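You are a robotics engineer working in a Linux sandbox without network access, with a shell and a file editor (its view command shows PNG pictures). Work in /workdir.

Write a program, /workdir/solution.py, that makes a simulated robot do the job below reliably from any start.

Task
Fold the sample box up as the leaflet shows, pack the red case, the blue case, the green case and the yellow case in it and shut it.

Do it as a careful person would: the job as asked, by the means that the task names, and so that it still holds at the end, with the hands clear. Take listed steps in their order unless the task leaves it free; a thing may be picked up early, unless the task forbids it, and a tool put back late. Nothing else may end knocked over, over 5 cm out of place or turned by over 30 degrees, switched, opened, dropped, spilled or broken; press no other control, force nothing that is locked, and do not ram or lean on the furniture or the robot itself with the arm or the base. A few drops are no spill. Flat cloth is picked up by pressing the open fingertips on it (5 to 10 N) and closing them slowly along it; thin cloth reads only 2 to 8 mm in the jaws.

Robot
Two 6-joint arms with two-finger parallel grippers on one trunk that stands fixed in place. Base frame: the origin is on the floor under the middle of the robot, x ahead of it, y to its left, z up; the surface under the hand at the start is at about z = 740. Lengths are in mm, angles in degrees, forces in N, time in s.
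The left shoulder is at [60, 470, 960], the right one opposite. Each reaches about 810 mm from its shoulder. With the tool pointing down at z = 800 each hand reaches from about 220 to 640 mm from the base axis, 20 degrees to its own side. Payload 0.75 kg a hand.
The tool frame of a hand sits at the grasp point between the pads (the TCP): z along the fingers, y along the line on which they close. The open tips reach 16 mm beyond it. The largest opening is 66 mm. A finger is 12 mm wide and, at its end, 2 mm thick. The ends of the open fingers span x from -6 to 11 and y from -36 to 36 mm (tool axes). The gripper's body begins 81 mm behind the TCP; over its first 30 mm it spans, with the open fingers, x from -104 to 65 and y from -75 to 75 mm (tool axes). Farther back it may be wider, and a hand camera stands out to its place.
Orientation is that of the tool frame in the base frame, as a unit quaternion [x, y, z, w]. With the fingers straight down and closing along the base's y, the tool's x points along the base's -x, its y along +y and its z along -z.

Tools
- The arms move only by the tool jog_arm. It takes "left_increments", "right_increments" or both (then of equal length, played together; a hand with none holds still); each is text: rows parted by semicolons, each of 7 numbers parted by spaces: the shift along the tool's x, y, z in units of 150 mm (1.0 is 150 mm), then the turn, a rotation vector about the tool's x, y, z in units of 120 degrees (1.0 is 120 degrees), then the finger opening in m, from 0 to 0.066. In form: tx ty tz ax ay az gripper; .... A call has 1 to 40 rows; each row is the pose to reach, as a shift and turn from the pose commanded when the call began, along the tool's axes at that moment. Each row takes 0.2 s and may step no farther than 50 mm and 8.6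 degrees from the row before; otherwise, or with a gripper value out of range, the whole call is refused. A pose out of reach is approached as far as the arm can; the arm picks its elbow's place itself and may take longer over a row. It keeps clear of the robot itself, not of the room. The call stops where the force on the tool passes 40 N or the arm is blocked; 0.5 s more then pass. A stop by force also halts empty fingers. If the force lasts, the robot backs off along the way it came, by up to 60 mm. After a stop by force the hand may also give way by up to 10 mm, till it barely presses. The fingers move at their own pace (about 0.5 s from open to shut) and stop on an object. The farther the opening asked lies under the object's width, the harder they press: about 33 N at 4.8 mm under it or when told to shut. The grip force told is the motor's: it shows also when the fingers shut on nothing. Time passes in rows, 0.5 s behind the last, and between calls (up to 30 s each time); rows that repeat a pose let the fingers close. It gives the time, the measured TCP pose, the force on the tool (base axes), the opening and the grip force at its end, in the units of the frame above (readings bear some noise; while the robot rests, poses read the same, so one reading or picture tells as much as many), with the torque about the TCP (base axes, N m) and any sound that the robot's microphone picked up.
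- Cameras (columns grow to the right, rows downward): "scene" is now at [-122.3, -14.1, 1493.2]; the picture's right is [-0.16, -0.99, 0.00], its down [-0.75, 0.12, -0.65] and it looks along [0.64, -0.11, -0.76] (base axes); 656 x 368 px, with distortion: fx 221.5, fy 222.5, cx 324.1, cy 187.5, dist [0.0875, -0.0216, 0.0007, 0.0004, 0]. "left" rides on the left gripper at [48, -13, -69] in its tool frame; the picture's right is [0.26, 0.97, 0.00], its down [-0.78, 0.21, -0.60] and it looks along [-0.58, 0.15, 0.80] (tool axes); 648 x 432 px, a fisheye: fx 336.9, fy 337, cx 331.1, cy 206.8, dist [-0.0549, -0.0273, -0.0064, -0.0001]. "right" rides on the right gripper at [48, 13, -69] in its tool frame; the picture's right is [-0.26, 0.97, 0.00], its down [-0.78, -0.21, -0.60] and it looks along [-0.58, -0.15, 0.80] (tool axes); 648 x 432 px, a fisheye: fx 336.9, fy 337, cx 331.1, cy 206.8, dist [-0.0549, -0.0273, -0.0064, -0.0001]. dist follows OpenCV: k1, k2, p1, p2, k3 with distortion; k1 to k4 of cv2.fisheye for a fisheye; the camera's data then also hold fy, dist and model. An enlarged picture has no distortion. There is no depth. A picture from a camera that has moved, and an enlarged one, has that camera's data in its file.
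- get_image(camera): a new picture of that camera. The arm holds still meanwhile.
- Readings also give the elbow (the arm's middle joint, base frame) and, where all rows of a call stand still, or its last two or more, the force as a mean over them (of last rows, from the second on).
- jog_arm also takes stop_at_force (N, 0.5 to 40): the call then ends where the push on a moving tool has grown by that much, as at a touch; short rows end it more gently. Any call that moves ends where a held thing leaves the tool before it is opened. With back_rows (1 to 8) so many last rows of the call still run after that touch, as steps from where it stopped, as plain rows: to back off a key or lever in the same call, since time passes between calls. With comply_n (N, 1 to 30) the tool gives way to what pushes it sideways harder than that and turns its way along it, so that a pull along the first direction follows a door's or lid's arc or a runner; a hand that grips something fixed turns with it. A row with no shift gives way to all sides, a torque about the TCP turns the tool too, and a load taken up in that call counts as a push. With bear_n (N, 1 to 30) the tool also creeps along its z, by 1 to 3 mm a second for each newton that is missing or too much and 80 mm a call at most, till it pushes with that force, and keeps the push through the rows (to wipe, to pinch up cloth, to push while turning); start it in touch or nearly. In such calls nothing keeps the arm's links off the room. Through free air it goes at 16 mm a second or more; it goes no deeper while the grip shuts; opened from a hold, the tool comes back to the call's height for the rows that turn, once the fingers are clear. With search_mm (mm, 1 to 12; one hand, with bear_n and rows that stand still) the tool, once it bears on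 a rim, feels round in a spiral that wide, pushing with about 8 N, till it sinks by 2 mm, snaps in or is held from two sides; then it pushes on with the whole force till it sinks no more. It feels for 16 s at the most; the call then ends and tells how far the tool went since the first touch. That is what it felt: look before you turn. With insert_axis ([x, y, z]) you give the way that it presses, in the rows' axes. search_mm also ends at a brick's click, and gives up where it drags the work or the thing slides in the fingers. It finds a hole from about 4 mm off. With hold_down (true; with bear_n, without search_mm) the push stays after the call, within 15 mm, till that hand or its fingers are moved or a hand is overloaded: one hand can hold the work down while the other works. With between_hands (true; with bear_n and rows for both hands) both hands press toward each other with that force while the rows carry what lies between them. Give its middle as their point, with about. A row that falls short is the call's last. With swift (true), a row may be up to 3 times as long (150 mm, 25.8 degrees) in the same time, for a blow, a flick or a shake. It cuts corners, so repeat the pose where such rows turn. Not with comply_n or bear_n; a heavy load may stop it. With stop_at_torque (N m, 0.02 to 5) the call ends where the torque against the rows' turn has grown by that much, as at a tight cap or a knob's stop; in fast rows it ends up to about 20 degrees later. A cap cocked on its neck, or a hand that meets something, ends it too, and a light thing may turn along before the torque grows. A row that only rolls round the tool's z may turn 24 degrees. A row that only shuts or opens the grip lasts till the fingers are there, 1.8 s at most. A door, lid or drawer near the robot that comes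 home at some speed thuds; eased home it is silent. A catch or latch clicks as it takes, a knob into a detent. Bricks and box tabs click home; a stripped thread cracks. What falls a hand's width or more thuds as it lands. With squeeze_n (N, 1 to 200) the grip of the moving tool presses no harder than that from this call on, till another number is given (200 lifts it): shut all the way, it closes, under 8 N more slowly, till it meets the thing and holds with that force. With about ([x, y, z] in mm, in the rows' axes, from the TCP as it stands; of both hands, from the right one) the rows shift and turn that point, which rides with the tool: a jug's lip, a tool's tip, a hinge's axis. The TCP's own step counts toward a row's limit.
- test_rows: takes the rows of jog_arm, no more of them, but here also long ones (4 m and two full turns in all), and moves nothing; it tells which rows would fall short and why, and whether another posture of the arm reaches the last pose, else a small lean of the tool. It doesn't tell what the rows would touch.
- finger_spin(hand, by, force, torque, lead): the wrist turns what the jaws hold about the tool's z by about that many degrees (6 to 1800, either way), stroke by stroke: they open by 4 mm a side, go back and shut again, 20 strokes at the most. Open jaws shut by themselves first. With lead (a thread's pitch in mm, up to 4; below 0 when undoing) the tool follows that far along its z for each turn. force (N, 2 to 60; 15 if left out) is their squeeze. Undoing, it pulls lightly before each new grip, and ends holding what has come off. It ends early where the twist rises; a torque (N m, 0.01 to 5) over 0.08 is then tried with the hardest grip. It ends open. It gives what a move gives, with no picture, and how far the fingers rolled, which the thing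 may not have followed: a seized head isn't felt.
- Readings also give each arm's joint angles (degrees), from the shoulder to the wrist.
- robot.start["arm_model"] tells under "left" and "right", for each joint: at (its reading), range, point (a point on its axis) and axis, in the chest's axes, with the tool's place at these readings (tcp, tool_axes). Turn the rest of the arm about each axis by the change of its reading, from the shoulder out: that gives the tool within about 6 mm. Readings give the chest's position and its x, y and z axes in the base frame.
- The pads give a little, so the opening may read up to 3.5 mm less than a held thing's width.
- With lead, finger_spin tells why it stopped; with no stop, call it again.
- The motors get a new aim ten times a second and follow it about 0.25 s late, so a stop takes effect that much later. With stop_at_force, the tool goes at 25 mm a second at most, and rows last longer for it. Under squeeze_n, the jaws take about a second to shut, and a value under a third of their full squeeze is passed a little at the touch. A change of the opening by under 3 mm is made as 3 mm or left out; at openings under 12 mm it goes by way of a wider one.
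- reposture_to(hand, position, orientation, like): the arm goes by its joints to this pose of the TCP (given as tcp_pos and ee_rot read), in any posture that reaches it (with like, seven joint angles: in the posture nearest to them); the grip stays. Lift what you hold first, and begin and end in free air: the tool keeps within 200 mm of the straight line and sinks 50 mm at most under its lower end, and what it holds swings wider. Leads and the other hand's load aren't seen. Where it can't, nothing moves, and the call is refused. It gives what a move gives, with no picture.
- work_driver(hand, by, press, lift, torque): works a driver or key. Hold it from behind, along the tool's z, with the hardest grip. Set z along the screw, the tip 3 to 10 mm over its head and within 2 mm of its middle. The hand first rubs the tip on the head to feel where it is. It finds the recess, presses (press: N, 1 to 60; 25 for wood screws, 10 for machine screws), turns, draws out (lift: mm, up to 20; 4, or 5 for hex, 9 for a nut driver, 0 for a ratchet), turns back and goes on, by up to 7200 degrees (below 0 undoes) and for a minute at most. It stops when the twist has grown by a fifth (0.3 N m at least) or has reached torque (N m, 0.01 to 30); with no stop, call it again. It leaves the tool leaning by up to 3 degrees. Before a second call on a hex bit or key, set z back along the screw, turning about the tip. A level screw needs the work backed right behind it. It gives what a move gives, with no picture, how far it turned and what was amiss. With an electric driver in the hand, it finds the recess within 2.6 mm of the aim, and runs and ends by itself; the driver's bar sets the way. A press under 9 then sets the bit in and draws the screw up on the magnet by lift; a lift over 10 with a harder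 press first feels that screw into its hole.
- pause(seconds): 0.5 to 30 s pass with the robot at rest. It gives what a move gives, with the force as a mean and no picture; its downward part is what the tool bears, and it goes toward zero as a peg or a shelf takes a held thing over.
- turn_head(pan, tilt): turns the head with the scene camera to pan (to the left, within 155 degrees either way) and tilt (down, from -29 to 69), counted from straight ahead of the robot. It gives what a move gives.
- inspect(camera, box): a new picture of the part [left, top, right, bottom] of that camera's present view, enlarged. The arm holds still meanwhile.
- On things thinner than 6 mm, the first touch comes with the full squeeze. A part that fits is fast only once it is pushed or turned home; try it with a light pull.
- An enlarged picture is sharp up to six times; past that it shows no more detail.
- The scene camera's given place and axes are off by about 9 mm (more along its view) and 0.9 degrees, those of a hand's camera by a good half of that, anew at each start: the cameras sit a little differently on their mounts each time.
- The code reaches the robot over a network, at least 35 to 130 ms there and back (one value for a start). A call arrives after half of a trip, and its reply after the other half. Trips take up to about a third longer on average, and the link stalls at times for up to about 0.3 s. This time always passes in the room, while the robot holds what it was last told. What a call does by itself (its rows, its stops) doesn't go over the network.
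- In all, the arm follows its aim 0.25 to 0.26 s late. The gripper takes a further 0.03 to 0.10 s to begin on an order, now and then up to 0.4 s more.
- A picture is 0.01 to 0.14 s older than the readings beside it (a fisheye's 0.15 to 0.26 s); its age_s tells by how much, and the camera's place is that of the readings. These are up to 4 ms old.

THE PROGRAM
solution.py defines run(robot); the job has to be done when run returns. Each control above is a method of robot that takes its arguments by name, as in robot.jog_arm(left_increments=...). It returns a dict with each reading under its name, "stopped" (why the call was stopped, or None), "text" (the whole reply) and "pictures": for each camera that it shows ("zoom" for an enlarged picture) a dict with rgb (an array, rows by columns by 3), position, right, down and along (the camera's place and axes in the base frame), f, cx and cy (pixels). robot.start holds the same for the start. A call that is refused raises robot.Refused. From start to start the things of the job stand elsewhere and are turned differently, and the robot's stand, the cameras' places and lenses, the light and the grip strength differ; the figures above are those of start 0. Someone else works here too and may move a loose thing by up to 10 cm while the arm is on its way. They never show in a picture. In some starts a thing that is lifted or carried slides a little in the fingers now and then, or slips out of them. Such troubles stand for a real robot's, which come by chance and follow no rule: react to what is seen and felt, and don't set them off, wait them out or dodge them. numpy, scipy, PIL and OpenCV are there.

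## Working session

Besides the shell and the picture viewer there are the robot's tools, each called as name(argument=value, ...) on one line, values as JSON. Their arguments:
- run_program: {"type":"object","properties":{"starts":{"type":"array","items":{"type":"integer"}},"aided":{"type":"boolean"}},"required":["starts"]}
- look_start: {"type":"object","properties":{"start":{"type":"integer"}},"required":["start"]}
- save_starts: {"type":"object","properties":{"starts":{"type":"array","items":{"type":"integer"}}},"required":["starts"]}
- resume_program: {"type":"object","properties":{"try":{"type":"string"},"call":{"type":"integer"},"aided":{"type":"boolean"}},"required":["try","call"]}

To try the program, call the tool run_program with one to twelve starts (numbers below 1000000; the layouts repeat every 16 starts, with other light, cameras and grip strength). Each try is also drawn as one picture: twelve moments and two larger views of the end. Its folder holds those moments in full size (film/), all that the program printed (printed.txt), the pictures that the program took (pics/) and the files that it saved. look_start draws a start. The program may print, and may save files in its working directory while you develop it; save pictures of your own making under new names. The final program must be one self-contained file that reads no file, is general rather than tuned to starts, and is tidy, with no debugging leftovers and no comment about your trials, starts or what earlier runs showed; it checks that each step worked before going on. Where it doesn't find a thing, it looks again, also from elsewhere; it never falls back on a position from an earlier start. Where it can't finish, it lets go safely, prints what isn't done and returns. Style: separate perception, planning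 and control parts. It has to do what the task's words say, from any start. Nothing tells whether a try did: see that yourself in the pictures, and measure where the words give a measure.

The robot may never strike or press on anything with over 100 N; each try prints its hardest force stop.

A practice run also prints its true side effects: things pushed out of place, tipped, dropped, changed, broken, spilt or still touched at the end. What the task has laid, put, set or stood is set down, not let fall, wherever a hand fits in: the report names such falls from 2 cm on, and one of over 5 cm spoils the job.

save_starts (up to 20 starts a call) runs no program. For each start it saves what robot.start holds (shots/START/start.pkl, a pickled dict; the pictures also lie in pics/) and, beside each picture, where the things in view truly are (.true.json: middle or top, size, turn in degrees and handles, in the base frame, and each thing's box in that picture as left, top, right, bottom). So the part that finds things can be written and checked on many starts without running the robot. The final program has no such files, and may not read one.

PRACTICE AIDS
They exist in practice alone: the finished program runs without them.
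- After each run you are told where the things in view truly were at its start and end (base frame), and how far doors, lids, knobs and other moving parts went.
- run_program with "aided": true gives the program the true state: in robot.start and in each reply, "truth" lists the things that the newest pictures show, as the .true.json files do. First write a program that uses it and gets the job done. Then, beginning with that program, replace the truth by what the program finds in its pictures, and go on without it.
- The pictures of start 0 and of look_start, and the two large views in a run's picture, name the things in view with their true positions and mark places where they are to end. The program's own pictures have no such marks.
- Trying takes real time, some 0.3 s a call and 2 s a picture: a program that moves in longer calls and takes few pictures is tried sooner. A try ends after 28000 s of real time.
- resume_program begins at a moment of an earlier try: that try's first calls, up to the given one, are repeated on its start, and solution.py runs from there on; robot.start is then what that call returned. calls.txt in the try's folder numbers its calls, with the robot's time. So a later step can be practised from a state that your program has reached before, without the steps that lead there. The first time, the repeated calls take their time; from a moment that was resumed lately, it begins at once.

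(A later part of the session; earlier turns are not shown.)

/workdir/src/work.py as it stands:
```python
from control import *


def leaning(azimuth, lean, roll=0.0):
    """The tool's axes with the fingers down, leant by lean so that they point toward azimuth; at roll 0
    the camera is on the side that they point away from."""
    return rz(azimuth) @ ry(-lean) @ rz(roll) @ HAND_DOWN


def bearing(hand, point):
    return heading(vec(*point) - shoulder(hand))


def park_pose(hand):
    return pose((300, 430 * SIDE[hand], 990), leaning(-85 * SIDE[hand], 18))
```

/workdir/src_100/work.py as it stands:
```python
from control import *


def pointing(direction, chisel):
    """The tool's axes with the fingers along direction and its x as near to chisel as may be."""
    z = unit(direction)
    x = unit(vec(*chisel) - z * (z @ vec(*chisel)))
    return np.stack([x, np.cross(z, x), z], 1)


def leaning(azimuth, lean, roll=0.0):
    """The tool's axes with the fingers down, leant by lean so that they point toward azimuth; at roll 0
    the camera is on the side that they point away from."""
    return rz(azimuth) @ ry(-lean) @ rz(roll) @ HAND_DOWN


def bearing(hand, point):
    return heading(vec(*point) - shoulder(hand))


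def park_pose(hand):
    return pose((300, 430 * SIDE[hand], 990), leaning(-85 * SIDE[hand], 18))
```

```bash
cd /workdir; sed -n 1,345p src/plan.py
```

```text
from work import *

# ======================================================================================
# Planning: strokes of a hand in the box frame, and where the box has to lie for them
# ======================================================================================


def edge_points(solid, step=16.0):
    """Points along the edges of a solid made by block()."""
    points = []
    for i in range(8):
        for j in (i | 1, i | 2, i | 4):
            if j != i:
                count = int(np.linalg.norm(solid[j] - solid[i]) / step) + 2
                points.append(np.linspace(solid[i], solid[j], count))
    return np.unique(np.vstack(points).round(3), axis=0)


FOREARM_RADIUS = 45.0
BODY_POINTS = {h: np.vstack([edge_points(s) for s in hand_body_solids(h)]) for h in SIDE}


def finger_points(opening, sides=(1, -1), step=1.0):
    """Points along the long edges of the fingers."""
    z = np.arange(16, -81, -step)
    table = np.array([(at, *x, *y) for at, x, y in FINGER_SECTIONS])[::-1]
    x0, x1, y0, y1 = (np.interp(z, table[:, 0], table[:, k]) for k in range(1, 5))
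    return np.vstack([np.c_[x, s * (opening / 2 + y), z] for s in sides for x in (x0, x1) for y in (y0, y1)])


def hand_points(hand, T, opening):
    return apply(T, np.vstack([BODY_POINTS[hand], finger_points(opening, step=12.0)]))


def arm_points(hand, T, opening):
    """The hand and, as points on its axis, the forearm."""
    frames = joint_frames(hand, joints_for(hand, T))
    return hand_points(hand, T, opening), np.linspace(frames[2][:3, 3], frames[4][:3, 3], 14)


def arms_apart(one, other):
    """Least distance between two arms, as given by arm_points."""
    return min(cKDTree(a).query(b, distance_upper_bound=200)[0].min() - FOREARM_RADIUS * (i + j)
               for i, a in enumerate(one) for j, b in enumerate(other))


def box_clearance(points, angles):
    """Least distance of points (box frame) from the panels that don't lie on the table."""
    least = np.inf
    for name, T in panel_poses(angles).items():
        outline = PANELS[name][3]
        if apply(T, np.c_[outline, np.zeros(len(outline))])[:, 2].max() > 6:
            distances = distance_to_block(apply(inverse(T), points), np.r_[outline.min(0), 0], np.r_[outline.max(0), CARD])
            least = min(least, distances.min())
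    return least


def case_clearance(points, case):
    half = CASE_WIDTH / 2
    return distance_to_block(apply(inverse(case), points), vec(-half, -half, 0), vec(half, half, CASE_HEIGHT)).min(initial=np.inf)


def outline_of(points, step=12.0):
    """Points round the convex hull of points as seen from above."""
    if not len(points):
        return np.zeros((0, 2))
    hull = cv2.convexHull(points[:, :2].astype("f4"))[:, 0].astype(float)
    return np.vstack([np.linspace(a, b, int(np.linalg.norm(b - a) / step) + 1, endpoint=False)
                      for a, b in zip(hull, np.roll(hull, -1, 0))])


class Shadow:
    """What a set of points (z from the table) covers from above, in the layers that obstacles take up."""

    def __init__(self, points, thin=outline_of):
        z = points[:, 2]
        self.low = 6 * np.unique(np.rint(points[z < CASE_HEIGHT + 9, :2] / 6), axis=0)
        self.plate = thin(points[(z > 22) & (z < PLATE_Z + 12 - TABLE_Z)])
        self.foot, self.high = thin(points[z < 60]), thin(points[(z >= 60) & (z < 240)])


class Room:
    """The fixed things on the table, and the cases that lie on it."""

    def __init__(self, distances, cases):
        self.distances, self.cases = distances, cases

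    def without(self, colours):
        return Room(self.distances, {colour: case for colour, case in self.cases.items() if colour not in colours})

    @staticmethod
    def placed(frames, xy):
        return np.einsum("nij,mj->nmi", frames[:, :2, :2], xy) + frames[:, None, :2, 3]

    def free(self, xy):
        cells = np.rint((xy - (MAP_X[0], MAP_Y[0])) / MAP_CELL).astype(int)
        cells = np.clip(cells, 0, np.array(self.distances.shape) - 1)
        return self.distances[cells[..., 0], cells[..., 1]]

    def clearance(self, frames, shadow):
        """For each frame that the shadow may be given in: its distance from the fixed things.
        The leaflet leans away from the box, which leaves more room higher up."""
        return np.min([(self.placed(frames, shadow.plate)[..., 0] - PLATE_X - 6).min(1, initial=999),
                       self.free(self.placed(frames, shadow.foot)).min(1, initial=999) - 4,
                       self.free(self.placed(frames, shadow.high)).min(1, initial=999) + 10], 0)

    def from_case(self, colour, xy):
        case, half = self.cases[colour], vec(CASE_WIDTH, CASE_WIDTH) / 2
        return distance_to_block((xy - case[:2, 3]) @ case[:2, :2], -half, half).min(-1, initial=999)

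    def near(self, xy, gap):
        """The cases that lie within the gap of these points."""
        return [colour for colour in self.cases if self.from_case(colour, xy) < gap]

    def in_the_way(self, frames, shadow, gap):
        """For each frame and each case: whether the shadow comes within the gap of it."""
        low = self.placed(frames, shadow.low)
        return np.array([self.from_case(colour, low) < gap for colour in self.cases], bool).reshape(-1, len(frames)).T


def crease_frame(hinge, along, angles=None):
    """In the box frame: origin on the crease, x across it to the flap lying flat, z to the inner face."""
    parent, at, axis, _ = PANELS[hinge]
    return panel_poses(angles or {})[parent] @ pose(at + np.abs(axis) * along,
                                                     np.stack([np.cross(UP, axis), -axis, UP], 1))


def crease_torque(hinge, angle):
    """N mm that it takes to fold a crease to this angle."""
    _, _, axis, outline = PANELS[hinge]
    return 1.1 * np.ptp(outline @ axis[:2]) * min(angle / 10, 1)


def jaws(point, finger, tilt, opening, flip, lean=0.0):
    """The tool in a crease frame, closing across the crease, with a fingertip (1: the outer one, -1: the
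    inner one) at point (x, z). Tilt raises the outer one; lean turns the hand about the line between them."""
    across = vec(cos(tilt), 0, sin(tilt))
    z = ry(-tilt) @ vec(0, sin(lean), -cos(lean))
    middle = vec(point[0], 0, point[1]) + ry(-tilt) @ vec(-finger * opening / 2, 0, TIP_HALF_WIDTH * abs(sin(lean)))
    return tip_at(middle, np.stack([np.cross(flip * across, z), flip * across, z], 1))


class Stroke:
    """What one hand does, as named runs of waypoints in the box frame; the first waypoint is in free air."""

    def __init__(self, hand, frame=np.eye(4), cost=0.0, **runs):
        self.hand, self.cost, self.frame = hand, cost, frame
        self.runs = {name: [way.seen_from(frame) for way in ways] for name, ways in runs.items()}
        ways = [way for run in self.runs.values() for way in run]
        self.first = ways[0]
        self.keys, opening = [(raised_to(ways[0].tool, 110), ways[0].grip)], None
        for way in ways:
            opening = opening if way.grip is None else way.grip
            mm, degrees = gap_between(self.keys[-1][0], way.tool)
            if mm > 25 or degrees > 12 or way is ways[-1] or way.force @ way.force > 50 and mm > 4:
                self.keys.append((way.tool, opening))

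    def points(self):
        return np.vstack([hand_points(self.hand, T, opening) for T, opening in self.keys])

    def tree(self):
        return cKDTree(self.points)

    def shadow(self):
        return Shadow(self.points)

    def miss(self, run, tool):
        """How far the tip of a tool (box frame) is from the end of a run, along the stroke's own axes."""
        return (apply(tool, TIP) - apply(self.runs[run][-1].tool, TIP)) @ self.frame[:3, :3]

    def margin(self, boxes, room):
        """For each pose of the box: by how many mm, roughly, it may lie off before this stroke fails."""
        margin = np.min([3 * joint_margin(self.hand, boxes @ T) - 9 for T, _ in self.keys], 0)
        reached = np.flatnonzero(margin > 0)
        if len(reached):
            margin[reached] = np.minimum(margin[reached], room.clearance(boxes[reached], self.shadow))
        return margin


def hands_apart(worker, holder):
    held = hand_points(holder.hand, holder.runs["press"][-1].tool, 0)
    return worker.tree.query(held, distance_upper_bound=60)[0].min()


def variants(alongs, leans=(0,)):
    return itertools.product(SIDE, alongs, leans, (1, -1))


def crack_strokes(hinge, width, alongs, tilt=36):
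    """Set the outer finger on the table and draw it against the edge of a flat flap. Close bit by bit while
    the inner one comes down and pins the card beside the flap; then tilt the hand about the inner one."""
    hard = (0, 0, -30)
    for hand, along, lean, flip in variants(alongs):
        def outer(beyond, slant=5.0, opening=66):
            return jaws((width + beyond, -CARD / 2), 1, -slant, opening, flip, lean)

        def inner(t, opening):
            return jaws((width - 58, CARD / 2), -1, t, opening, flip, lean)
        yield Stroke(hand, crease_frame(hinge, along),
                     hover=[Way(raised(outer(7), 9), 66)],
                     touch=[Way(outer(7), force=(0, 0, -8), pace=4, rest=1)],
                     draw=[Way(outer(-3), force=(-2, 0, -8), pace=2.5)],
                     press=[Way(outer(0), force=(-3, 0, -18), pace=8, rest=1), Way(outer(0), force=hard, rest=2)],
                     lift=[Way(outer(0, slant, opening), opening, hard, rest=2, snap=True)
                           for slant, opening in ((3.8, 62.5), (2.8, 59), (1.8, 55.5))]
                     + [Way(inner(0, 58), 32, hard, rest=1, snap=True), Way(inner(16, 56), force=hard, pace=3.3)],
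                     tilt=[Way(inner(tilt, 51), force=hard, pace=6)],
                     leave=[Way(inner(tilt - 10, 64), 66, (0, 0, -4), pace=8), Way(raised(outer(6, 0), 17), pace=12)])


def lift_path(width, start, angle):
    """Where the tip of an upright finger is when its face, set beside the edge of a flap at the start
    angle, has pushed it to this angle."""
    grip = np.clip(width * sin(start) - CARD / 2, 4.0, 14.0)
    if angle <= 90:
        x, z = width * cos(angle) + CARD / 2 * sin(angle), width * sin(angle) - CARD / 2 * cos(angle)
        return vec(x - 0.088 * grip, z - grip)
    return (ry(-angle) @ (width - 12, 0, -CARD / 2))[::2]


def sweep_strokes(hinge, width, alongs, start, end, press):
    """Fold a flap that stands a little off the table over, with the inner face of one finger."""
    for hand, along, lean, flip in variants(alongs, (0, 15, -15)):
        def at(angle, shift=(0, 0)):
            return jaws(lift_path(width, start, angle) + shift, 1, -3 if angle < 40 else 0, 66, flip, lean)

        def push(angle):
            return ry(-angle) @ (0, 0, crease_torque(hinge, angle) / (width - 12)) - (2 * (angle < 60), 0, 0)
        fold = [Way(at(a), force=push(a), pace=5) for a in np.linspace(start, end, 12)]
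        yield Stroke(hand, crease_frame(hinge, along), cost=abs(lean),
                     hover=[Way(at(start, (8, 9)), 66)],
                     fold=[Way(at(start, (8, 1)), pace=5)] + fold,
                     press=[Way(at(end), force=ry(-end) @ (0, 0, press), pace=3, rest=3)],
                     leave=[Way(at(110), pace=8), Way(at(90, (14, 0)), pace=8), Way(at(90, (14, 25)))])


def ear_strokes(ear, end=139, start=0, height=8):
    """Take an ear of a standing side loosely between the fingertips and turn it in."""
    s = 1 if "+" in ear else -1
    radius = 47 if "front" in ear else 42
    frame = crease_frame(ear, s * (SIDE_U + height), {"side" + ear[-1]: 90}) @ pose((0, 0, -0.5))
    upward = frame[2, :3]
    for hand, lean, flip in itertools.product(SIDE, (0, 12, -12), (1, -1)):
        def at(angle, opening, back=0.0, up=0.0):
            z, y = ry(-angle) @ (-upward * cos(lean) + (sin(lean), 0, 0)), ry(-angle) @ (0, 0, flip)
            tip = ry(-angle) @ (radius, 0, opening / 2 - CARD / 2 - back) + up * upward
            return tip_at(tip, np.stack([np.cross(y, z), y, z], 1))
        fold = [Way(at(a, 6), force=ry(-a) @ (0, 0, crease_torque(ear, a) / radius), pace=10)
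                for a in np.linspace(start, end, 11)[1:]]
        yield Stroke(hand, frame, cost=abs(lean),
                     hover=[Way(at(start, 40, 22, 54 - height), 40)],
                     fold=[Way(at(start, 40, 20), pace=10), Way(at(start, 6, 1.6), 6, pace=5)] + fold,
                     leave=[Way(at(a, 6), pace=10) for a in np.linspace(end, 0.6 * end, 5)[1:]]
                     + [Way(at(0.6 * end, 16, 6), 16), Way(at(0.6 * end, 16, 6, 63 - height), pace=12)])


def on_inner_wall(front, top, inner, radius):
    """In the front wall's crease frame: (x, z) of a point on the back of the inner wall at these angles."""
    def way(angle):
        return vec(cos(angle), sin(angle))
    return (WALL_H * way(front) + (TOP_V - INNER_V) * way(front + top) + CARD / 2 * way(front + top + inner - 90)
            + radius * way(front + top + inner))


def locking_runs(flip, lean):
    """Pinch the front wall and the inner wall at their foot and get the tabs into their slots: by dragging
    the inner wall down with the grip eased, or by rocking the hand so that the inner finger sinks."""
    def at(z, grip, down=0.0, tilt=0.0, **how):
        return Way(jaws((-4.2, z), 0, tilt, 0, flip, lean), grip, (0, 0, -down), **how)
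    return dict(pinch=[at(16, 0, pace=1.5, rest=3, snap=True)],
                again=[at(14, 22, rest=2, snap=True), at(12, 22, 3, pace=2, rest=1), at(12, 0, 3, rest=4, snap=True)],
                drag=[at(16, 0, 6, pace=1, rest=5), at(14, 0, 14, pace=1, rest=2), at(12, 0, 22, pace=1, rest=2)],
                rock=[at(16, 18, 2, rest=2, snap=True), at(16, 18, tilt=-7, pace=3, rest=1), at(16, 0, tilt=-7, rest=4, snap=True),
                      at(16, 0, 4, -2, pace=3), at(16, 0, 4, 14, pace=3, rest=1)],
                leave=[at(14, 14, rest=2, snap=True), at(14, 28, rest=2), at(62, 28, pace=12)])


def pinch_strokes():
    for hand, along, lean, flip in variants((0,), (0, 15, -15)):
        runs = locking_runs(flip, lean)
        yield Stroke(hand, crease_frame("front", along), cost=abs(lean), hover=runs["leave"][-1:],
                     reach=[Way(runs["pinch"][0].tool, 28, pace=10)], **runs)


def roll_strokes(front, top, inner):
    """Stand the front wall up, from the table or from where it has sprung back to. Then either crease its top,
    by a push close to it, or roll the inner wall over with the inner finger while the outer one backs the
    front wall."""
    for hand, along, lean, flip in variants((0,), (0, 15, -15)):
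        def shut(point, push=0.0):
            return Way(jaws(point, -1, -50, 0, flip, lean), 0, (-push, 0, 0), 6)

        def behind(angles, radius, force=0.0, least=0.0, off=0.0, pace=4, rest=0):
            wall, total = angles[0], sum(angles)
            slope = np.interp(total, (160, 180, 202, 225, 243), (50, 37, 20, 6, 0))
            point = on_inner_wall(*angles, radius) + off * vec(sin(total), -cos(total))
            opening = np.clip((CARD / 2 + 2 + off - point @ (sin(wall), -cos(wall))) / sin(wall + slope), least, 64)
            push = np.minimum(ry(-total) @ (0, 0, force), (-min(force, 2), 0, 0))
            return Way(jaws(point, -1, -slope, opening, flip, lean), opening, push, pace, rest)
        least = 48 * (top + inner < 100)
        if front < 20:
            end = on_inner_wall(0, 1, 14, INNER_H)
            hover = shut((end[0] + 8, 11))
            stand = [shut((end[0] + 8, 1.5))] + [
                shut(on_inner_wall(*angles, INNER_H) - grip * vec(sin(26), cos(26)), 1.5) for angles, grip in
                (((0, 1, 14), end[1] - 1), ((6, 5, 22), 13), ((14, 10, 28), 15), ((30, 10, 30), 16))]
            stand += [behind((a, 16, 16), r, 3, w, pace=6) for a, r, w in ((45, 28, 12), (60, 25, 24), (75, 22, 36), (90, 20, 36))]
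        else:
            hover = behind((front, top, inner), 26, 0, least, 13)
            stand = [behind((a, top, inner), 26, 3, least, pace=6) for a in np.linspace(front, 90, 5)]
        bend = max(inner, 8) + 8
        yield Stroke(hand, crease_frame("front", along), cost=abs(lean), hover=[hover], stand=stand,
                     crease=[behind((90, a, bend), r, force, w, pace=3, rest=1) for a, r, force, w in
                             ((30, 20, 8, 36), (45, 19, 8, 36), (60, 16, 9, 34), (74, 13, 11, 0), (88, 11, 13, 0), (100, 11, 16, 0))
                             if a > top],
                     back=[behind((a, t, bend - 8), r, 0, 36, off, 8) for a, t, r, off in ((90, 70, 13, 0), (70, 57, 20, 3), (50, 57, 26, 13))],
                     roll=[behind((90, t, i), r, force, w, pace=3) for t, i, r, force, w in
                           ((78, 10, 27, 5, 48), (92, 14, 28, 7, 42), (97, 28, 30, 10, 0), (97, 42, 32, 7, 0), (97, 56, 35, 6, 0))
                           if t + i > top + inner + 8],
                     swing=[Way(jaws((x, 12 + 0.12 * (x + 23.5)), -1, slope, 3.5 - x, flip, lean), 3.5 - x - squeeze, pace=1.5)
                            for x, slope, squeeze in ((-23.5, 4, 0), (-18, 7, 6), (-13, 7, 6))],
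                     **locking_runs(flip, lean))


def ridge_strokes():
    """Press the top of the rolled wall down, with the edges of both fingertips across it."""
    for hand, along, lean, flip in variants((0, -30, 30), (0, 10, -10)):
        R = rx(lean) @ rz(90 * flip) @ HAND_DOWN
        T = tip_at((along, -WALL_V + 4.5, WALL_H + CARD), R)
        yield Stroke(hand, cost=abs(lean) + abs(along) / 3, hover=[Way(raised(T, 14), 20)],
                     press=[Way(T, force=(0, 0, -force), pace=4, rest=3) for force in (10, 22, 31)],
                     leave=[Way(T, pace=4), Way(raised(T, 25))])


def lift_strokes(flap, angle=30):
    """Pinch the standing lid flap and raise the lid by it, so that the back wall stays off the table."""
    for hand, along, lean, flip in variants((0, -45, 45), (0, 15, -15)):
        def at(back, opening, up=0.0):
            frame = crease_frame("flap", along, {"back": back})
            point = (ry(-flap) @ (20 + up, 0, -opening / 2))[::2]
            T = frame @ jaws(point, 1, flap - 90, opening, flip, lean)
            return inverse(crease_frame("flap", along)) @ T
```

```bash
cd /workdir; sed -n 345,680p src/plan.py
```

```text
            return inverse(crease_frame("flap", along)) @ T
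        yield Stroke(hand, crease_frame("flap", along), cost=abs(lean) + abs(along) / 9,
                     hover=[Way(at(0, 36, 26), 36)],
                     pinch=[Way(at(0, 36), pace=10), Way(at(0, CARD), 0, rest=3)],
                     lift=[Way(at(a, CARD), pace=12) for a in (angle / 3, angle / 1.5, angle, angle / 1.5, angle * 0.42)],
                     leave=[Way(at(angle * 0.42, 30), 30, rest=1), Way(at(angle * 0.42, 30, 35))])


def behind_lid(back, lid, radius):
    """In the back wall's crease frame: (x, z) of a point on the outside of the lid."""
    return (ry(-back) @ (WALL_H, 0, 0) + ry(-back - lid) @ (radius, 0, -CARD / 2))[::2]


def back_strokes(start, end=94):
    """Slip the lower finger under the lid's end and raise it till the back wall stands."""
    reach = FLAP_V - WALL_V
    low = 0.38 * (reach * sin(start) - 3)
    for hand, along, lean, flip in variants((0, -30, 30), (0, 15, -15)):
        def at(point, back, push=0.0, pace=15):
            return Way(jaws(point, 1, -50 + max(back - 45, 0) / 2, 66, flip, lean), 66, ry(-back) @ (0, 0, push), pace)
        rise = [at(behind_lid(a, 0, 123 + a / 10), a, 1.6) for a in np.linspace(start + 4, end, 10)]
        yield Stroke(hand, crease_frame("back", along), cost=abs(lean) + abs(along) / 3,
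                     hover=[at((reach + 22, low + 26), 0)],
                     fold=[at((reach + 14, low), 0, pace=8), at((reach - 14, low), 0, pace=6)] + rise,
                     leave=[at(behind_lid(a, 0, 130), a) for a in (78, 62, 46, 32)]
                     + [at(behind_lid(32, 0, 190), 32), at(behind_lid(32, 0, 190) + (10, 70), 32)])


def lid_strokes(radius=86):
    """With the shut fingers behind the lid, stand the back wall up and carry the lid over and down."""
    for hand, along, lean, flip in variants((0, -30, 30), (0, 15, -15)):
        def at(point, push=(0, 0, 0), pace=12, rest=0):
            return Way(jaws(point, -1, -48, -3, flip, lean), 0, push, pace, rest)

        def behind(back, lid, r, pace=12):
            torque = crease_torque("lid", 90) - 65 * sin(lid)
            return at(behind_lid(back, lid, r), ry(-back - lid) @ (0, 0, torque / r), pace)
        shut = behind_lid(90, 90, radius - 6)
        yield Stroke(hand, crease_frame("back", along), cost=abs(lean) + abs(along) / 3,
                     hover=[at(behind_lid(30, 0, 190))],
                     fold=[at(behind_lid(26, 0, 120))] + [behind(a, 0, r) for a, r in ((45, 105), (60, 100), (75, 90))]
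                     + [behind(90, a, radius - 8 + a / 8) for a in np.linspace(0, 58, 6)],
                     low=[behind(90, 67, radius, 5)],
                     press=[at(shut, (-1, 0, 0), 3, 1)],
                     leave=[at(shut, pace=3), at(shut + (0, 12), pace=4), at(shut + (12, 60))])


def wall_strokes(force=22):
    """Press on the top of the front wall, leaning away from the lid; then push the edge of the lid's flap
    in over the wall with the upright back of a finger."""
    for hand, along, lean, flip in variants((0, -40, 40), (0, 15, -15)):
        def at(shift, tilt, push=(0, 0, 0), pace=4, rest=0):
            return Way(jaws(vec(0, WALL_H + CARD / 2) + shift, -1, -tilt, 0, flip, lean), 0, push, pace, rest)
        yield Stroke(hand, crease_frame("front", along), cost=abs(lean) / 3 + abs(along) / 5, hover=[at((-5, 9), 42)],
                     press=[at((-5, 0), 42, (-3, 0, -force / 2)), at((-5, 0), 42, (-6, 0, -force), rest=1)],
                     off=[at((-5, 0), 42, (0, 0, -5)), at((3, 5), 42), at((40, 12), 42, pace=10), at((40, 6), 22, pace=10)],
                     brace=[at((x, 6), 22, (-push, 0, 0), 4) for x, push in ((10, 0), (2, 1), (-6, 2.5), (-13, 3.5))],
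                     leave=[at((0, 8), 22), at((25, 20), 22, pace=8)])


LEANS = [(0, 0)] + [(azimuth, lean) for lean in (15, 30) for azimuth in range(0, 360, 45)]


def hold_strokes(spots, force=22):
    """Press the card on the table with the shut fingers."""
    for hand, spot, (azimuth, lean), roll in itertools.product(SIDE, spots, LEANS, (0, 90, 180, 270)):
        R = leaning(azimuth, lean, roll)
        T = tip_at((*spot, CARD + TIP_HALF_WIDTH * abs(R[2, 0])), R)
        yield Stroke(hand, cost=lean / 3 + 3 * spots.index(spot), hover=[Way(raised(T, 9), 0)],
                     press=[Way(T, force=(0, 0, -force), pace=4, rest=1)], leave=[Way(raised(T, 15), pace=5)])


def square_strokes(side):
    """Pinch a side so that it stands upright."""
    for hand, along, lean, flip in variants((0, 30), (0, 15, -15)):
        def at(z, opening):
            return jaws((0, z), 0, 4, opening, flip, lean)
        yield Stroke(hand, crease_frame(side, along), cost=abs(lean), hover=[Way(at(54, 36), 36)],
                     pinch=[Way(at(14, 36), pace=10), Way(at(14, 0), 0, rest=4)],
                     leave=[Way(at(14, 26), 26, rest=2), Way(at(54, 26), pace=12)])


def clamp_strokes(force=22):
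    """Pinch a side at its foot so that it stands upright, and press the box on the table."""
    for side in ("side+", "side-"):
        for hand, (along, away), flip in itertools.product(SIDE, ((45, 0), (34, 15), (18, 28)), (1, -1)):
            lean = -away if "+" in side else away

            def at(x, z, opening):
                return jaws((x, z), -1, 3, opening, flip, lean)
            yield Stroke(hand, crease_frame(side, along), cost=abs(lean) / 3,
                         hover=[Way(at(-8, 52, 36), 36)],
                         reach=[Way(at(-8, 4, 36), pace=10)],
                         pinch=[Way(at(-CARD / 2, 4, CARD), 0, pace=4, rest=4)],
                         press=[Way(at(-CARD / 2, CARD / 2, CARD), force=(0, 0, -force), pace=4, rest=1)],
                         leave=[Way(at(-CARD / 2, 5, CARD), pace=4), Way(at(-8, 6, 20), 20, rest=1),
                                Way(at(-8, 52, 20), pace=12)])


CASE_LEANS = (0, 10, -10, 20, -20, 35, -35, 50, -50)


def case_grip(lean):
    """The tool in a case's frame, closing along its x."""
    return tip_at((0, 0, 5 + TIP_HALF_WIDTH * abs(sin(lean))), leaning(90, lean))


def packed_pose(colour):
    return pose((*CASE_SPOTS[colour], CARD))


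def put_strokes(colour, hand):
    for lean, yaw in itertools.product(CASE_LEANS[:5], (0, 180)):
        T = packed_pose(colour) @ pose(R=rz(yaw)) @ case_grip(lean)
        yield Stroke(hand, cost=abs(lean), put=[Way(T, 52)])


class Task:
    """The ways in which one hand may do a piece of work, and in which the other may hold the box meanwhile.
    clear(stroke) tells whether a holder keeps off the box; the arms stay the gap apart."""

    def __init__(self, workers, holders=(), clear=lambda stroke: True, gap=22, lever_cost=0.0):
        self.workers, self.holders, self.gap, self.lever_cost = list(workers), list(holders), gap, lever_cost
        self.clear = functools.cache(clear)
        self.apart = functools.cache(hands_apart)

    def margins(self, strokes, boxes, room):
        return np.array([stroke.margin(boxes, room) for stroke in strokes]).reshape(-1, len(boxes))

    def go_together(self, worker, holder, box):
        if worker.hand == holder.hand or not self.clear(holder) or self.apart(worker, holder) < self.gap:
            return False
        held = arm_points(holder.hand, box @ holder.runs["press"][-1].tool, 0)
        return all(arms_apart(held, arm_points(worker.hand, box @ T, opening)) >= self.gap for T, opening in worker.keys)

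    def levers(self):
        """How far each holder is from the line along which each worker pushes."""
        tips = np.array([apply(holder.first.tool, TIP) for holder in self.holders])
        return np.array([np.abs(apply(inverse(worker.frame), tips)[:, 1]) for worker in self.workers])

    def pick(self, working, holding, boxes, least):
        """Given their margins, the best worker and holder for all of these poses of the box, or None."""
        def costs(strokes, margins):
            return np.where(margins >= least, [stroke.cost for stroke in strokes] - np.minimum(margins, 25), np.inf)
        cost = costs(self.workers, working)
        if not self.holders:
            return (self.workers[cost.argmin()], None) if cost.min() < np.inf else None
        cost = cost[:, None] + costs(self.holders, holding) + self.lever_cost * self.levers
        pairs = np.argwhere(cost < np.inf)
        for i, j in pairs[np.argsort(cost[cost < np.inf])]:
            if all(self.go_together(self.workers[i], self.holders[j], box) for box in boxes):
                return self.workers[i], self.holders[j]
        return None

    def choice(self, boxes, room, least):
        return self.pick(*(self.margins(strokes, boxes, room).min(1) for strokes in (self.workers, self.holders)), boxes, least)

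    def choices(self, boxes, room, least):
        """The choice for each of the box's poses in turn."""
        working, holding = (self.margins(strokes, boxes, room) for strokes in (self.workers, self.holders))
        return (self.pick(working[:, k], holding[:, k], [box], least) for k, box in enumerate(boxes))


def blank_shadow(angles):
    return Shadow(rim_points(angles)[::2], lambda points: points[:, :2])


def slide_between(start, boxes, f):
    """The poses that a fraction f of straight slides from one pose of the box leads to."""
    a = vec(*start[:2, 3], heading(start[:, 0]))
    return np.array([on_table(*(a + f * (vec(*box[:2, 3], heading(box[:, 0])) - a))) for box in boxes])


def find_place(task, later, box, angles, room, first_yaw):
    """Where to slide the box to for a task, and for as many of the later ones as may be."""
    yaw = heading(box[:, 0])
    yaws = {yaw} | {y for y in first_yaw + np.arange(-24, 25, 8.0) if abs(y) < max(abs(yaw), 10) and abs(y - yaw) > 4}
    places = np.array(list(itertools.product(np.arange(280, 490, 12.5), np.arange(-215, 130, 15.0), yaws)))
    boxes = np.array([on_table(*place) for place in places])
    blank = blank_shadow(angles)
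    keep = (room.clearance(boxes, blank) > 8) & (task.margins(task.workers, boxes, room).max(0) >= 8)
    places, boxes = places[keep], boxes[keep]
    if not len(boxes):
        raise Failed("there is no place where the hands reach the box")
    blocked = room.in_the_way(boxes, blank, 24)
    passable = np.ones(len(boxes), bool)
    for f in np.linspace(0, 1, 8)[1:-1]:
        between = slide_between(box, boxes, f)
        passable &= room.clearance(between, blank) > min(room.clearance(box[None], blank)[0] - 2, 4)
        blocked |= room.in_the_way(between, blank, 8)
    cost = (0.5 * np.linalg.norm(places[:, :2] - box[:2, 3], axis=1) + 2 * np.abs(places[:, 2]) + 70 * blocked.sum(1)
            + 4 * np.maximum(22 - task.margins(task.workers, boxes, room).max(0), 0))
    for rank, other in enumerate(later):
        cost += 50 / (1 + rank / 3) * (other.margins(other.workers, boxes, room).max(0) < 14)
    order = [k for k in np.argsort(cost) if passable[k]]
    for least in (14, 8):
        for first in range(0, len(order), 120):
            batch = order[first:first + 120]
            for k, chosen in zip(batch, task.choices(boxes[batch], room, least)):
                if chosen:
                    return boxes[k]
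    raise Failed("there is no place where the hands reach the box")


def sweep_between(hand, a, b):
    """Poses from a to b with the tip on a straight line, turned as the joints would turn."""
    q, tips = [joints_for(hand, T) for T in (a, b)], [apply(T, TIP) for T in (a, b)]
    count = int(max(np.abs(q[1] - q[0]).max() / 20, np.linalg.norm(tips[1] - tips[0]) / 45)) + 1
    return [tip_at(tips[0] + f * (tips[1] - tips[0]), tool_at(hand, q[0] + f * (q[1] - q[0]))[:3, :3])
            for f in np.arange(1, count) / count] + [b]


def find_route(hand, start, goal, height, room_at):
    """Poses that lift a hand, carry it over and lower it. room_at(pose) is below 0 where it would be too near to something."""
    best = (-np.inf,)
    for top in TABLE_Z + height + np.array([0, 60, 120]):
        a, b = raised_to(start, top), raised_to(goal, top)
        enough = min(0, room_at(a) - 3, room_at(b) - 3) if top == TABLE_Z + height else 0
        detours = [[pose(rz(azimuth) @ (130, 0, 0)) @ end] for azimuth in range(0, 360, 45) for end in (b, a)]
        for detour in [[]] + detours:
            corners = [a, *detour, b]
            poses = [a] + [T for pair in zip(corners, corners[1:]) for T in sweep_between(hand, *pair)]
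            least = 0.0
            for T in poses:
                least = min(least, room_at(T), 20 * joint_margin(hand, T))
                if least < min(best[0], -8):
                    break
            if least >= max(enough, -8):
                return poses + [goal]
            if least > best[0]:
                best = (least, poses + [goal])
    return best[1]


def find_case_move(case, targets, room_at):
    """The hand and the grip (the tool in the case's frame) that take a case to the first of the targets that
    any grip serves. room_at(hand, pose, opening) is below 0 where a hand would be too near to something."""
    def usable(hand, T):
        return all(joint_margin(hand, P) > 4 and room_at(hand, P, 58) > 0 for P in (T, raised(T, 65), T @ pose((0, 0, -60))))

    picks = [(hand, quarter, lean) for lean in CASE_LEANS for hand in SIDE for quarter in (0, 90, 180, 270)
             if usable(hand, case @ pose(R=rz(quarter)) @ case_grip(lean))]
    for target in targets:
        moves = []
        for (hand, quarter, lean), half in itertools.product(picks, (0, 180)):
            pick, put = (T @ case_grip(lean) for T in (case @ pose(R=rz(quarter)), target @ pose(R=rz(half))))
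            if joint_margin(hand, put) > 4:
                swing = np.abs(joints_for(hand, put) - joints_for(hand, pick)).max()
                margin = min(joint_margin(hand, pick), joint_margin(hand, put), 12)
                moves.append((abs(lean) + swing / 15 - margin, len(moves), hand, pick, put))
        for _, _, hand, pick, put in sorted(moves):
            if room_at(hand, put, 50) > 0 and joint_margin(hand, raised(put, 65)) > 4:
                return hand, pick, put
    return None


def spare_places(colour, box, taken, room):
    """Poses at which a case lies handy, off the box and away from the taken points, the best first."""
    xy = np.array(list(itertools.product(np.arange(260, 560, 20.0), np.arange(-520, 521, 20.0))))
    away = np.minimum(cKDTree(taken).query(xy)[0],
                      distance_to_block((xy - box[:2, 3]) @ box[:2, :2], vec(-130, -150), vec(130, 280)))
    free = (away > 58) & (room.free(xy) > 70)
    for other, case in room.cases.items():
        free &= (np.linalg.norm(xy - case[:2, 3], axis=1) > 85) | (other == colour)
    here = room.cases[colour][:2, 3]
    cost = 0.2 * np.linalg.norm(xy - here, axis=1) - np.minimum(away, 130) + 0.3 * np.abs(xy[:, 0] - 380)
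    return [on_table(*xy[k], yaw) for k in np.argsort(cost) if free[k] for yaw in (0, 90)][:80]


class Flap:
    """A flap that is folded up from the table: its width, the places along it to work at, the angle to
    sweep it to and the force to press it with, the least angle to rest at, and where to hold the card."""

    def __init__(self, width, alongs, end, press, enough, spots):
        self.width, self.alongs, self.end, self.press, self.enough, self.spots = width, alongs, end, press, enough, spots


ON_FLOOR = [(0, 45), (0, -45), (0, 100), (0, -100)]
ON_LID = [(0, 190), (0, 150), (0, 230), (40, 150), (-40, 150), (0, 100)]
FLAPS = {**{"side" + tag: Flap(WALL_H, (-55, 0, 55), 151, 14, 80, ON_FLOOR) for tag in "+-"},
         **{"wing" + tag: Flap(37.5, (205, 185, 225), 153, 16, 90.5, ON_LID) for tag in "+-"},
         "flap": Flap(36, (0, -45, 45), 112, 7, 58, ON_LID)}


@functools.cache
def crack_task(hinge):
    if hinge == "top":
        return Task(crack_strokes(hinge, TOP_V - INNER_END_V, (0,)))
    return Task(crack_strokes(hinge, FLAPS[hinge].width, FLAPS[hinge].alongs))


def keeps_off(states, cases=()):
    """A test whether a stroke keeps off the box in these states, and off these cases in it."""
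    return lambda stroke: (all(box_clearance(stroke.points, angles) > 10 for angles in states)
                           and all(case_clearance(stroke.points, case) > 2.5 for case in cases))


def sweep_task(hinge, angles):
    flap = FLAPS[hinge]
    return Task(sweep_strokes(hinge, flap.width, flap.alongs, max(angles[hinge], 14), flap.end, flap.press),
                hold_strokes(flap.spots, 28), keeps_off([{**angles, hinge: flap.end - 5}]), lever_cost=0.25)


def ear_task(ear, angles):
    """The back ears are turned farther, so that they rest square and let the back wall up."""
    end, height = (139, 8) if "front" in ear else (158, 26)
    return Task(ear_strokes(ear, end, angles[ear], height), hold_strokes([(0, 30), (0, -30), (0, 100), (0, -100)]),
                keeps_off([angles, {**angles, ear: 90}, {**angles, ear: end}]))


def slide_tasks(angles, cases):
    """Ways to slide the box: with one hand on the floor and one on the lid, which also turns it, or with one."""
    clear = keeps_off([angles], cases)
    on_floor = [stroke for stroke in hold_strokes([(0, -30), (0, 30)], 12) if clear(stroke)]
    if angles["back"] > 3:
        return [Task(on_floor)]
    return [Task(on_floor, hold_strokes([(0, 190), (0, 230), (0, 150)], 12), clear, gap=35), Task(on_floor)]


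@functools.cache
def roll_task(front=0, top=0, inner=0):
    return Task(roll_strokes(front, top, inner), clamp_strokes(), gap=8)


@functools.cache
def lid_task():
    return Task(lid_strokes(), wall_strokes())
```

```bash
cd /workdir; cat src/control.py src/work.py src/armmodel.py src/main.py src/head.txt
```

```text
from track import *

# ======================================================================================
# Control
# ======================================================================================

HAND_DOWN = np.diag([-1.0, 1.0, -1.0])
PRESSED_IN = 0.6                # how much lower a fingertip reads when it presses hard


class Stopped(Failed):
    """The robot ended a move by itself."""


def tip_at(point, R, part=(0, 0, 0)):
    """The tool's pose with the middle of the tips (or a part beside it, in tool axes) at a point."""
    return pose(point, R) @ pose(-TIP - vec(*part))


def raised(T, mm):
    return pose((0, 0, mm)) @ T


def raised_to(T, height):
    return raised(T, max(0.0, height - apply(T, TIP)[2]))


class Hand:
    """One arm: what it was told, what it reads, and how its joints trail their command."""

    def __init__(self, name, start, estimate):
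        self.name, self.estimate = name, estimate
        self.command = self.goal = None
        self.grip = WIDE_OPEN
        self.trim = np.zeros((2, 6))        # learnt lag of each joint, turning down and up
        self.sense = np.zeros(6)            # which way each joint last turned
        self.force = np.zeros(3)
        self.touches = 0
        self.take(start)

    def take(self, reply):
        self.read = tool_reading(reply, self.name)
        self.width = reply[self.name + "_grip_width"]
        self.felt = vec(*reply[self.name + "_contact_force"])

    @property
    def tool(self):
        return self.estimate.tool(self.name, self.read)

    @property
    def tip(self):
        return apply(self.tool, TIP)

    def commands(self, steps):
        """The poses to command so that the tool goes through these (pose, force) steps, in spite of
        its sag and of the dead band of its joints."""
        q_now = joints_for(self.name, self.read if self.force @ self.force < 1 else self.read_goal)
        commands, self.turned = [], np.zeros(6, bool)
        for tool, force in steps:
            q = self.estimate.joints(self.name, tool)
            frames = joint_frames(self.name, q)
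            sag, band = sag_and_friction(frames)
            push = JOINT_GIVE * joint_torques(frames, apply(tool, TIP), force)
            bearing_down = (np.abs(push) > 0.3) & (force @ force > 50)
            moves = np.abs(q - q_now) > np.where(bearing_down, 0.6, 0.05)
            self.sense = np.where(moves, np.sign(q - q_now), np.where(bearing_down, np.sign(push), self.sense))
            self.turned |= moves
            q_now = np.where(moves, q, q_now)
            lag = self.sense * band * np.where(bearing_down, 0.5, 1) + np.where(self.sense > 0, self.trim[1], self.trim[0])
            commands.append(tool_at(self.name, q - sag + lag + push))
        self.read_goal = tool_at(self.name, q)
        return commands

    def slacken(self):
        """After a stop the arm is told to stay where it is."""
        q = joints_for(self.name, self.read)
        self.command = tool_at(self.name, q - sag_and_friction(joint_frames(self.name, q))[0])
        self.goal, self.force = self.tool, np.zeros(3)

    def feel_table(self):
        """While the tip presses on flat card: learn by how much its height is off."""
        miss = self.tip[2] - apply(self.goal, TIP)[2] + PRESSED_IN
        if abs(miss) < (2.5 if self.touches else 7):
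            self.touches += 1
            self.estimate.lift[self.name] -= miss * max(1 / self.touches, 0.4)

    def learn(self):
        """After a free move: take part of what each joint fell short into its lag."""
        short = self.estimate.joints(self.name, self.goal) - joints_for(self.name, self.read)
        for j in np.flatnonzero(self.turned & (np.abs(short) < 1.5)):
            row = int(self.sense[j] > 0)
            gain = 0.6 if short[j] * self.sense[j] > 0 else 0.3
            self.trim[row, j] = np.clip(self.trim[row, j] + gain * short[j], -0.6, 0.6)


class Way:
    """A waypoint: the tool's pose, the opening (None: as before), the force to push with at the tip, the pace
    in mm a row, the rows to rest there, and whether the opening is asked for at once instead of bit by bit."""

    def __init__(self, tool, grip=None, force=(0, 0, 0), pace=20.0, rest=0, snap=False):
        self.tool, self.grip, self.force, self.pace, self.rest, self.snap = tool, grip, vec(*force), pace, rest, snap

    def seen_from(self, T):
        return Way(T @ self.tool, self.grip, T[:3, :3] @ self.force, self.pace, self.rest, self.snap)


class Motion:
    """Moves one or both hands through waypoints given as true poses."""

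    def __init__(self, robot, estimate):
        self.robot = robot
        self.hands = {name: Hand(name, robot.start, estimate) for name in SIDE}
        self.clicks = 0

    def take(self, reply):
        for hand in self.hands.values():
            hand.take(reply)
        self.reply = reply
        self.clicks += (reply.get("heard") or "").count("click")
        return reply

    def pause(self, seconds):
        self.take(self.robot.pause(seconds=seconds))

    def command(self, name, tool):
        """Command a pose outright."""
        self.take(self.robot.reposture_to(hand=name, position=tool[:3, 3].tolist(),
                                          orientation=Rotation.from_matrix(tool[:3, :3]).as_quat().tolist()))
        self.hands[name].command = tool

    def reposture(self, name, tool):
        self.command(name, tool)
        self.hands[name].goal, self.hands[name].force = self.hands[name].tool, np.zeros(3)

    def steps(self, paths):
        """Cut waypoints, played together, into rows of (pose, force, opening) for each hand."""
        last = {n: Way(self.hands[n].goal, self.hands[n].grip, self.hands[n].force) for n in paths}
        rows = {n: [] for n in paths}
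        for ways in zip(*paths.values()):
            count = 1
            for name, way in zip(paths, ways):
                mm, degrees = gap_between(last[name].tool, way.tool)
                count = max(count, int(np.ceil(max(mm / way.pace, degrees / min(6.0, way.pace * 0.6)))))
            rest = max(way.rest for way in ways)
            for name, way in zip(paths, ways):
                a = last[name]
                grip = a.grip if way.grip is None else way.grip
                for k in range(1, count + rest + 1):
                    f = min(k / count, 1.0)
                    tool = blend(a.tool @ pose(TIP), way.tool @ pose(TIP), f) @ pose(-TIP)
                    rows[name].append((tool, a.force + f * (way.force - a.force), a.grip + max(f, way.snap) * (grip - a.grip)))
                last[name] = Way(way.tool, grip, way.force)
        return rows

    def run(self, paths, free=False, carrying=False, **options):
        """paths: for each hand that moves, its waypoints. free: nothing is touched at their end."""
        rows = self.steps(paths)
        poses, grips = {}, {}
        for name, steps in rows.items():
            hand = self.hands[name]
            poses[name] = hand.commands([step[:2] for step in steps])
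            grips[name] = [step[2] for step in steps]
            hand.goal, hand.force = steps[-1][:2]
        self.play(poses, grips, options, carrying)
        if free:
            for name in paths:
                self.hands[name].learn()

    def play(self, poses, grips, options, carrying=False):
        """Send commanded poses, with rows put in where a step would be too long. Card that slips from
        between the fingers ends a call and slackens both arms; the rest is then sent again."""
        todo = [{name: (poses[name][k], grips[name][k]) for name in poses} for k in range(len(next(iter(poses.values()))))]
        while todo:
            rows, last = [], {name: self.hands[name].command for name in poses}
            for step in todo:
                gaps = np.array([gap_between(last[name], step[name][0]) for name in poses])
                count = int(np.ceil(max((gaps / (45.0, 8.0)).max(), 1e-6)))
                rows += [{name: (blend(last[name], step[name][0], i / count), step[name][1]) for name in poses}
                         for i in range(1, count + 1)]
                last = {name: step[name][0] for name in poses}
            batch, texts = rows[:40], {}
            for name in poses:
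                hand = self.hands[name]
                numbers = [np.r_[nudge_of(inverse(hand.command) @ row[name][0]) / ([150] * 3 + [120] * 3),
                                 np.clip(row[name][1], 0, WIDE_OPEN) / 1000] for row in batch]
                texts[name + "_increments"] = ";".join(" ".join("%.6f" % v for v in row) for row in numbers)
                hand.command, hand.grip = batch[-1][name]
            stopped = self.take(self.robot.jog_arm(**texts, **options))["stopped"]
            if "out of reach" in self.reply["text"]:
                stopped = "a pose was out of reach"
                print([l for l in self.reply["text"].split("\n") if "out of reach" in l])  # dev
            todo = rows[40:]
            if stopped:
                if carrying or "left the tool" not in stopped:
                    for hand in self.hands.values():
                        hand.slacken()
                    raise Stopped(stopped)
                print("   (", stopped, ")")  # dev
                done = re.search(r"row (\d+)", stopped)
                done = int(done.group(1)) if done else len(batch)
                for name in sorted(SIDE, key=lambda n: n in poses):
                    self.command(name, rows[done - 1][name][0] if name in poses else self.hands[name].command)
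                todo = rows[done:]

    def move(self, name, *ways, free=False, **options):
        self.run({name: list(ways)}, free, **options)

    def settle(self, name, tolerance=1.0, tries=4, **options):
        """Close in on the goal in free air."""
        hand = self.hands[name]
        for _ in range(tries):
            if np.linalg.norm(hand.tip - apply(hand.goal, TIP)) < tolerance:
                break
            self.move(name, Way(hand.goal), free=True, **options)
from control import *


def leaning(azimuth, lean, roll=0.0):
    """The tool's axes with the fingers down, leant by lean so that they point toward azimuth; at roll 0
    the camera is on the side that they point away from."""
    return rz(azimuth) @ ry(-lean) @ rz(roll) @ HAND_DOWN


def bearing(hand, point):
    return heading(vec(*point) - shoulder(hand))


def park_pose(hand):
    return pose((300, 430 * SIDE[hand], 990), leaning(-85 * SIDE[hand], 18))
from geom import *

# ======================================================================================
# Model of the arms
# ======================================================================================

SIDE = {"left": 1, "right": -1}
UPPER_ARM, FOREARM, WRIST_TO_TCP = np.hypot(60.0, 300.0), 300.0, 199.8
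WRIST_TO_TOOL = np.array([[0.0, 0, 1], [0, 1, 0], [-1, 0, 0]])
JOINT_AXIS = (2, 1, 1, 0, 1, 0)
JOINT_LOW = vec(-170, -100, 12, -150, 8, -170)
JOINT_HIGH = vec(170, 67, 170, 150, 122, 170)
LINK_MASSES = ((1, (20, 0, 210), 0.79), (2, (110, 0, 0), 0.32), (3, (50, 0, 0), 0.41),
               (4, (45, 0, 0), 0.12), (5, (5, 0, 0), 0.62))
JOINT_GIVE = vec(0.55, 0.175, 0.22, 0.5, 0.5, 2.0)       # degrees per N m

# The fingertip is a chisel: its edge runs along the tool's x, its middle is at TIP.
TIP = vec(3.55, 0.0, 16.0)
TIP_HALF_WIDTH = 5.15
WIDE_OPEN = 66.0


def shoulder(hand):
    return vec(60.0, 470.0 * SIDE[hand], 960.0)


def joint_frames(hand, q):
    frames = [pose(shoulder(hand), rz(q[0]))]
    for shift, R in (((0, 0, 0), ry(q[1])), ((60, 0, 300), ry(q[2] - 90)), ((200, 0, 0), rx(q[3])),
                     ((100, 0, 0), ry(q[4])), ((105, 0, 0), rx(q[5])),
                     ((WRIST_TO_TCP - 105, 0, 0), WRIST_TO_TOOL)):
        frames.append(frames[-1] @ pose(shift, R))
    return frames


def tool_at(hand, q):
    return joint_frames(hand, q)[-1]


def joints_for(hand, T):
    """Joint angles for a tool pose (or a stack of them), elbow up and wrist bent down."""
    x, y, z = T[..., :3, 0], T[..., :3, 1], T[..., :3, 2]
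    w = T[..., :3, 3] - WRIST_TO_TCP * z - shoulder(hand)
    d = np.linalg.norm(w, axis=-1)
    a, b = UPPER_ARM, FOREARM
    at_shoulder = np.arccos(np.clip((a * a + d * d - b * b) / (2 * a * d), -1, 1))
    at_wrist = np.arccos(np.clip((b * b + d * d - a * a) / (2 * b * d), -1, 1))
    rise, q1 = np.arcsin(w[..., 2] / d), np.arctan2(w[..., 1], w[..., 0])
    q2, pitch = np.arctan2(60.0, -300.0) - np.pi / 2 - rise - at_shoulder, at_wrist - rise
    c1, s1, cp, sp = np.cos(q1), np.sin(q1), np.cos(pitch), np.sin(pitch)

    def along_forearm(v):
        return (c1 * v[..., 0] + s1 * v[..., 1]) * cp - sp * v[..., 2]

    side, up = c1 * z[..., 1] - s1 * z[..., 0], (c1 * z[..., 0] + s1 * z[..., 1]) * sp + cp * z[..., 2]
    return np.degrees(np.stack([q1, q2, pitch + np.pi / 2 - q2, np.arctan2(side, -up),
                                np.arccos(np.clip(along_forearm(z), -1, 1)),
                                np.arctan2(along_forearm(y), -along_forearm(x))], -1))


def joint_margin(hand, T):
    """Degrees left to the nearest joint limit; negative where the pose is out of reach."""
    q = joints_for(hand, T)
    return np.minimum(q - JOINT_LOW, JOINT_HIGH - q).min(-1)


def joint_torques(frames, point, force, upto=5):
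    """Torques (N m) that a force at a point has about the joints up to the given one."""
    torques = np.zeros(6)
    for j in range(upto + 1):
        r, a = point - frames[j][:3, 3], frames[j][:3, JOINT_AXIS[j]]
        torques[j] = (a[0] * (r[1] * force[2] - r[2] * force[1]) + a[1] * (r[2] * force[0] - r[0] * force[2])
                      + a[2] * (r[0] * force[1] - r[1] * force[0])) / 1000
    return torques


def sag_and_friction(frames):
    """By how many degrees each joint hangs off its command, and the half width of its dead band."""
    g = sum(joint_torques(frames, apply(frames[k], at), (0, 0, -9.81 * m), k) for k, at, m in LINK_MASSES)
    sag = vec(0, 0.15, 0, 0, 0, 0) + vec(0, 0.135, 0.175, 0.5, 0.55, 0) * g
    band = vec(0.25, 0.15, 0.35, 0.18, 0.15, 0.3) + vec(0, 0.085, 0.025, 0, 0, 0) * np.abs(g)
    return sag, band


def true_tool(hand, read, errors):
    """Where the tool is, from its reading and the arm's errors (6 joint offsets, a shift of the base)."""
    q = joints_for(hand, read)
    return pose(errors[6:9]) @ tool_at(hand, q + errors[:6]) @ inverse(tool_at(hand, q)) @ read


def joints_to_read(hand, T, errors):
    """The joint readings at which the tool truly is at T."""
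    return joints_for(hand, pose(-errors[6:9]) @ T) - errors[:6]
from skills import *


def run(robot):
    job = Job(robot)
    todo = [("looking round", job.survey)] + job.steps()
    try:
        while todo:
            todo[0][1]()
            todo.pop(0)
    except (Failed, robot.Refused) as reason:
        print(f"Stopped: {reason}. Not done: {', '.join(name for name, _ in todo)}.")
        try:
            job.retreat()
        except (Failed, robot.Refused):
            print("The hands could not be taken clear.")
"""Folds the sample box as its leaflet shows, packs the four cases in it and shuts it.

The file goes from models (geometry, arms, box) over perception, control and planning to the skills that join them.
The arms' and cameras' errors are learnt from the flat blank first. From then on the place and the hinge angles of
the box are fitted to pictures after every stroke, and each step is repeated until they show it done.
"""
```

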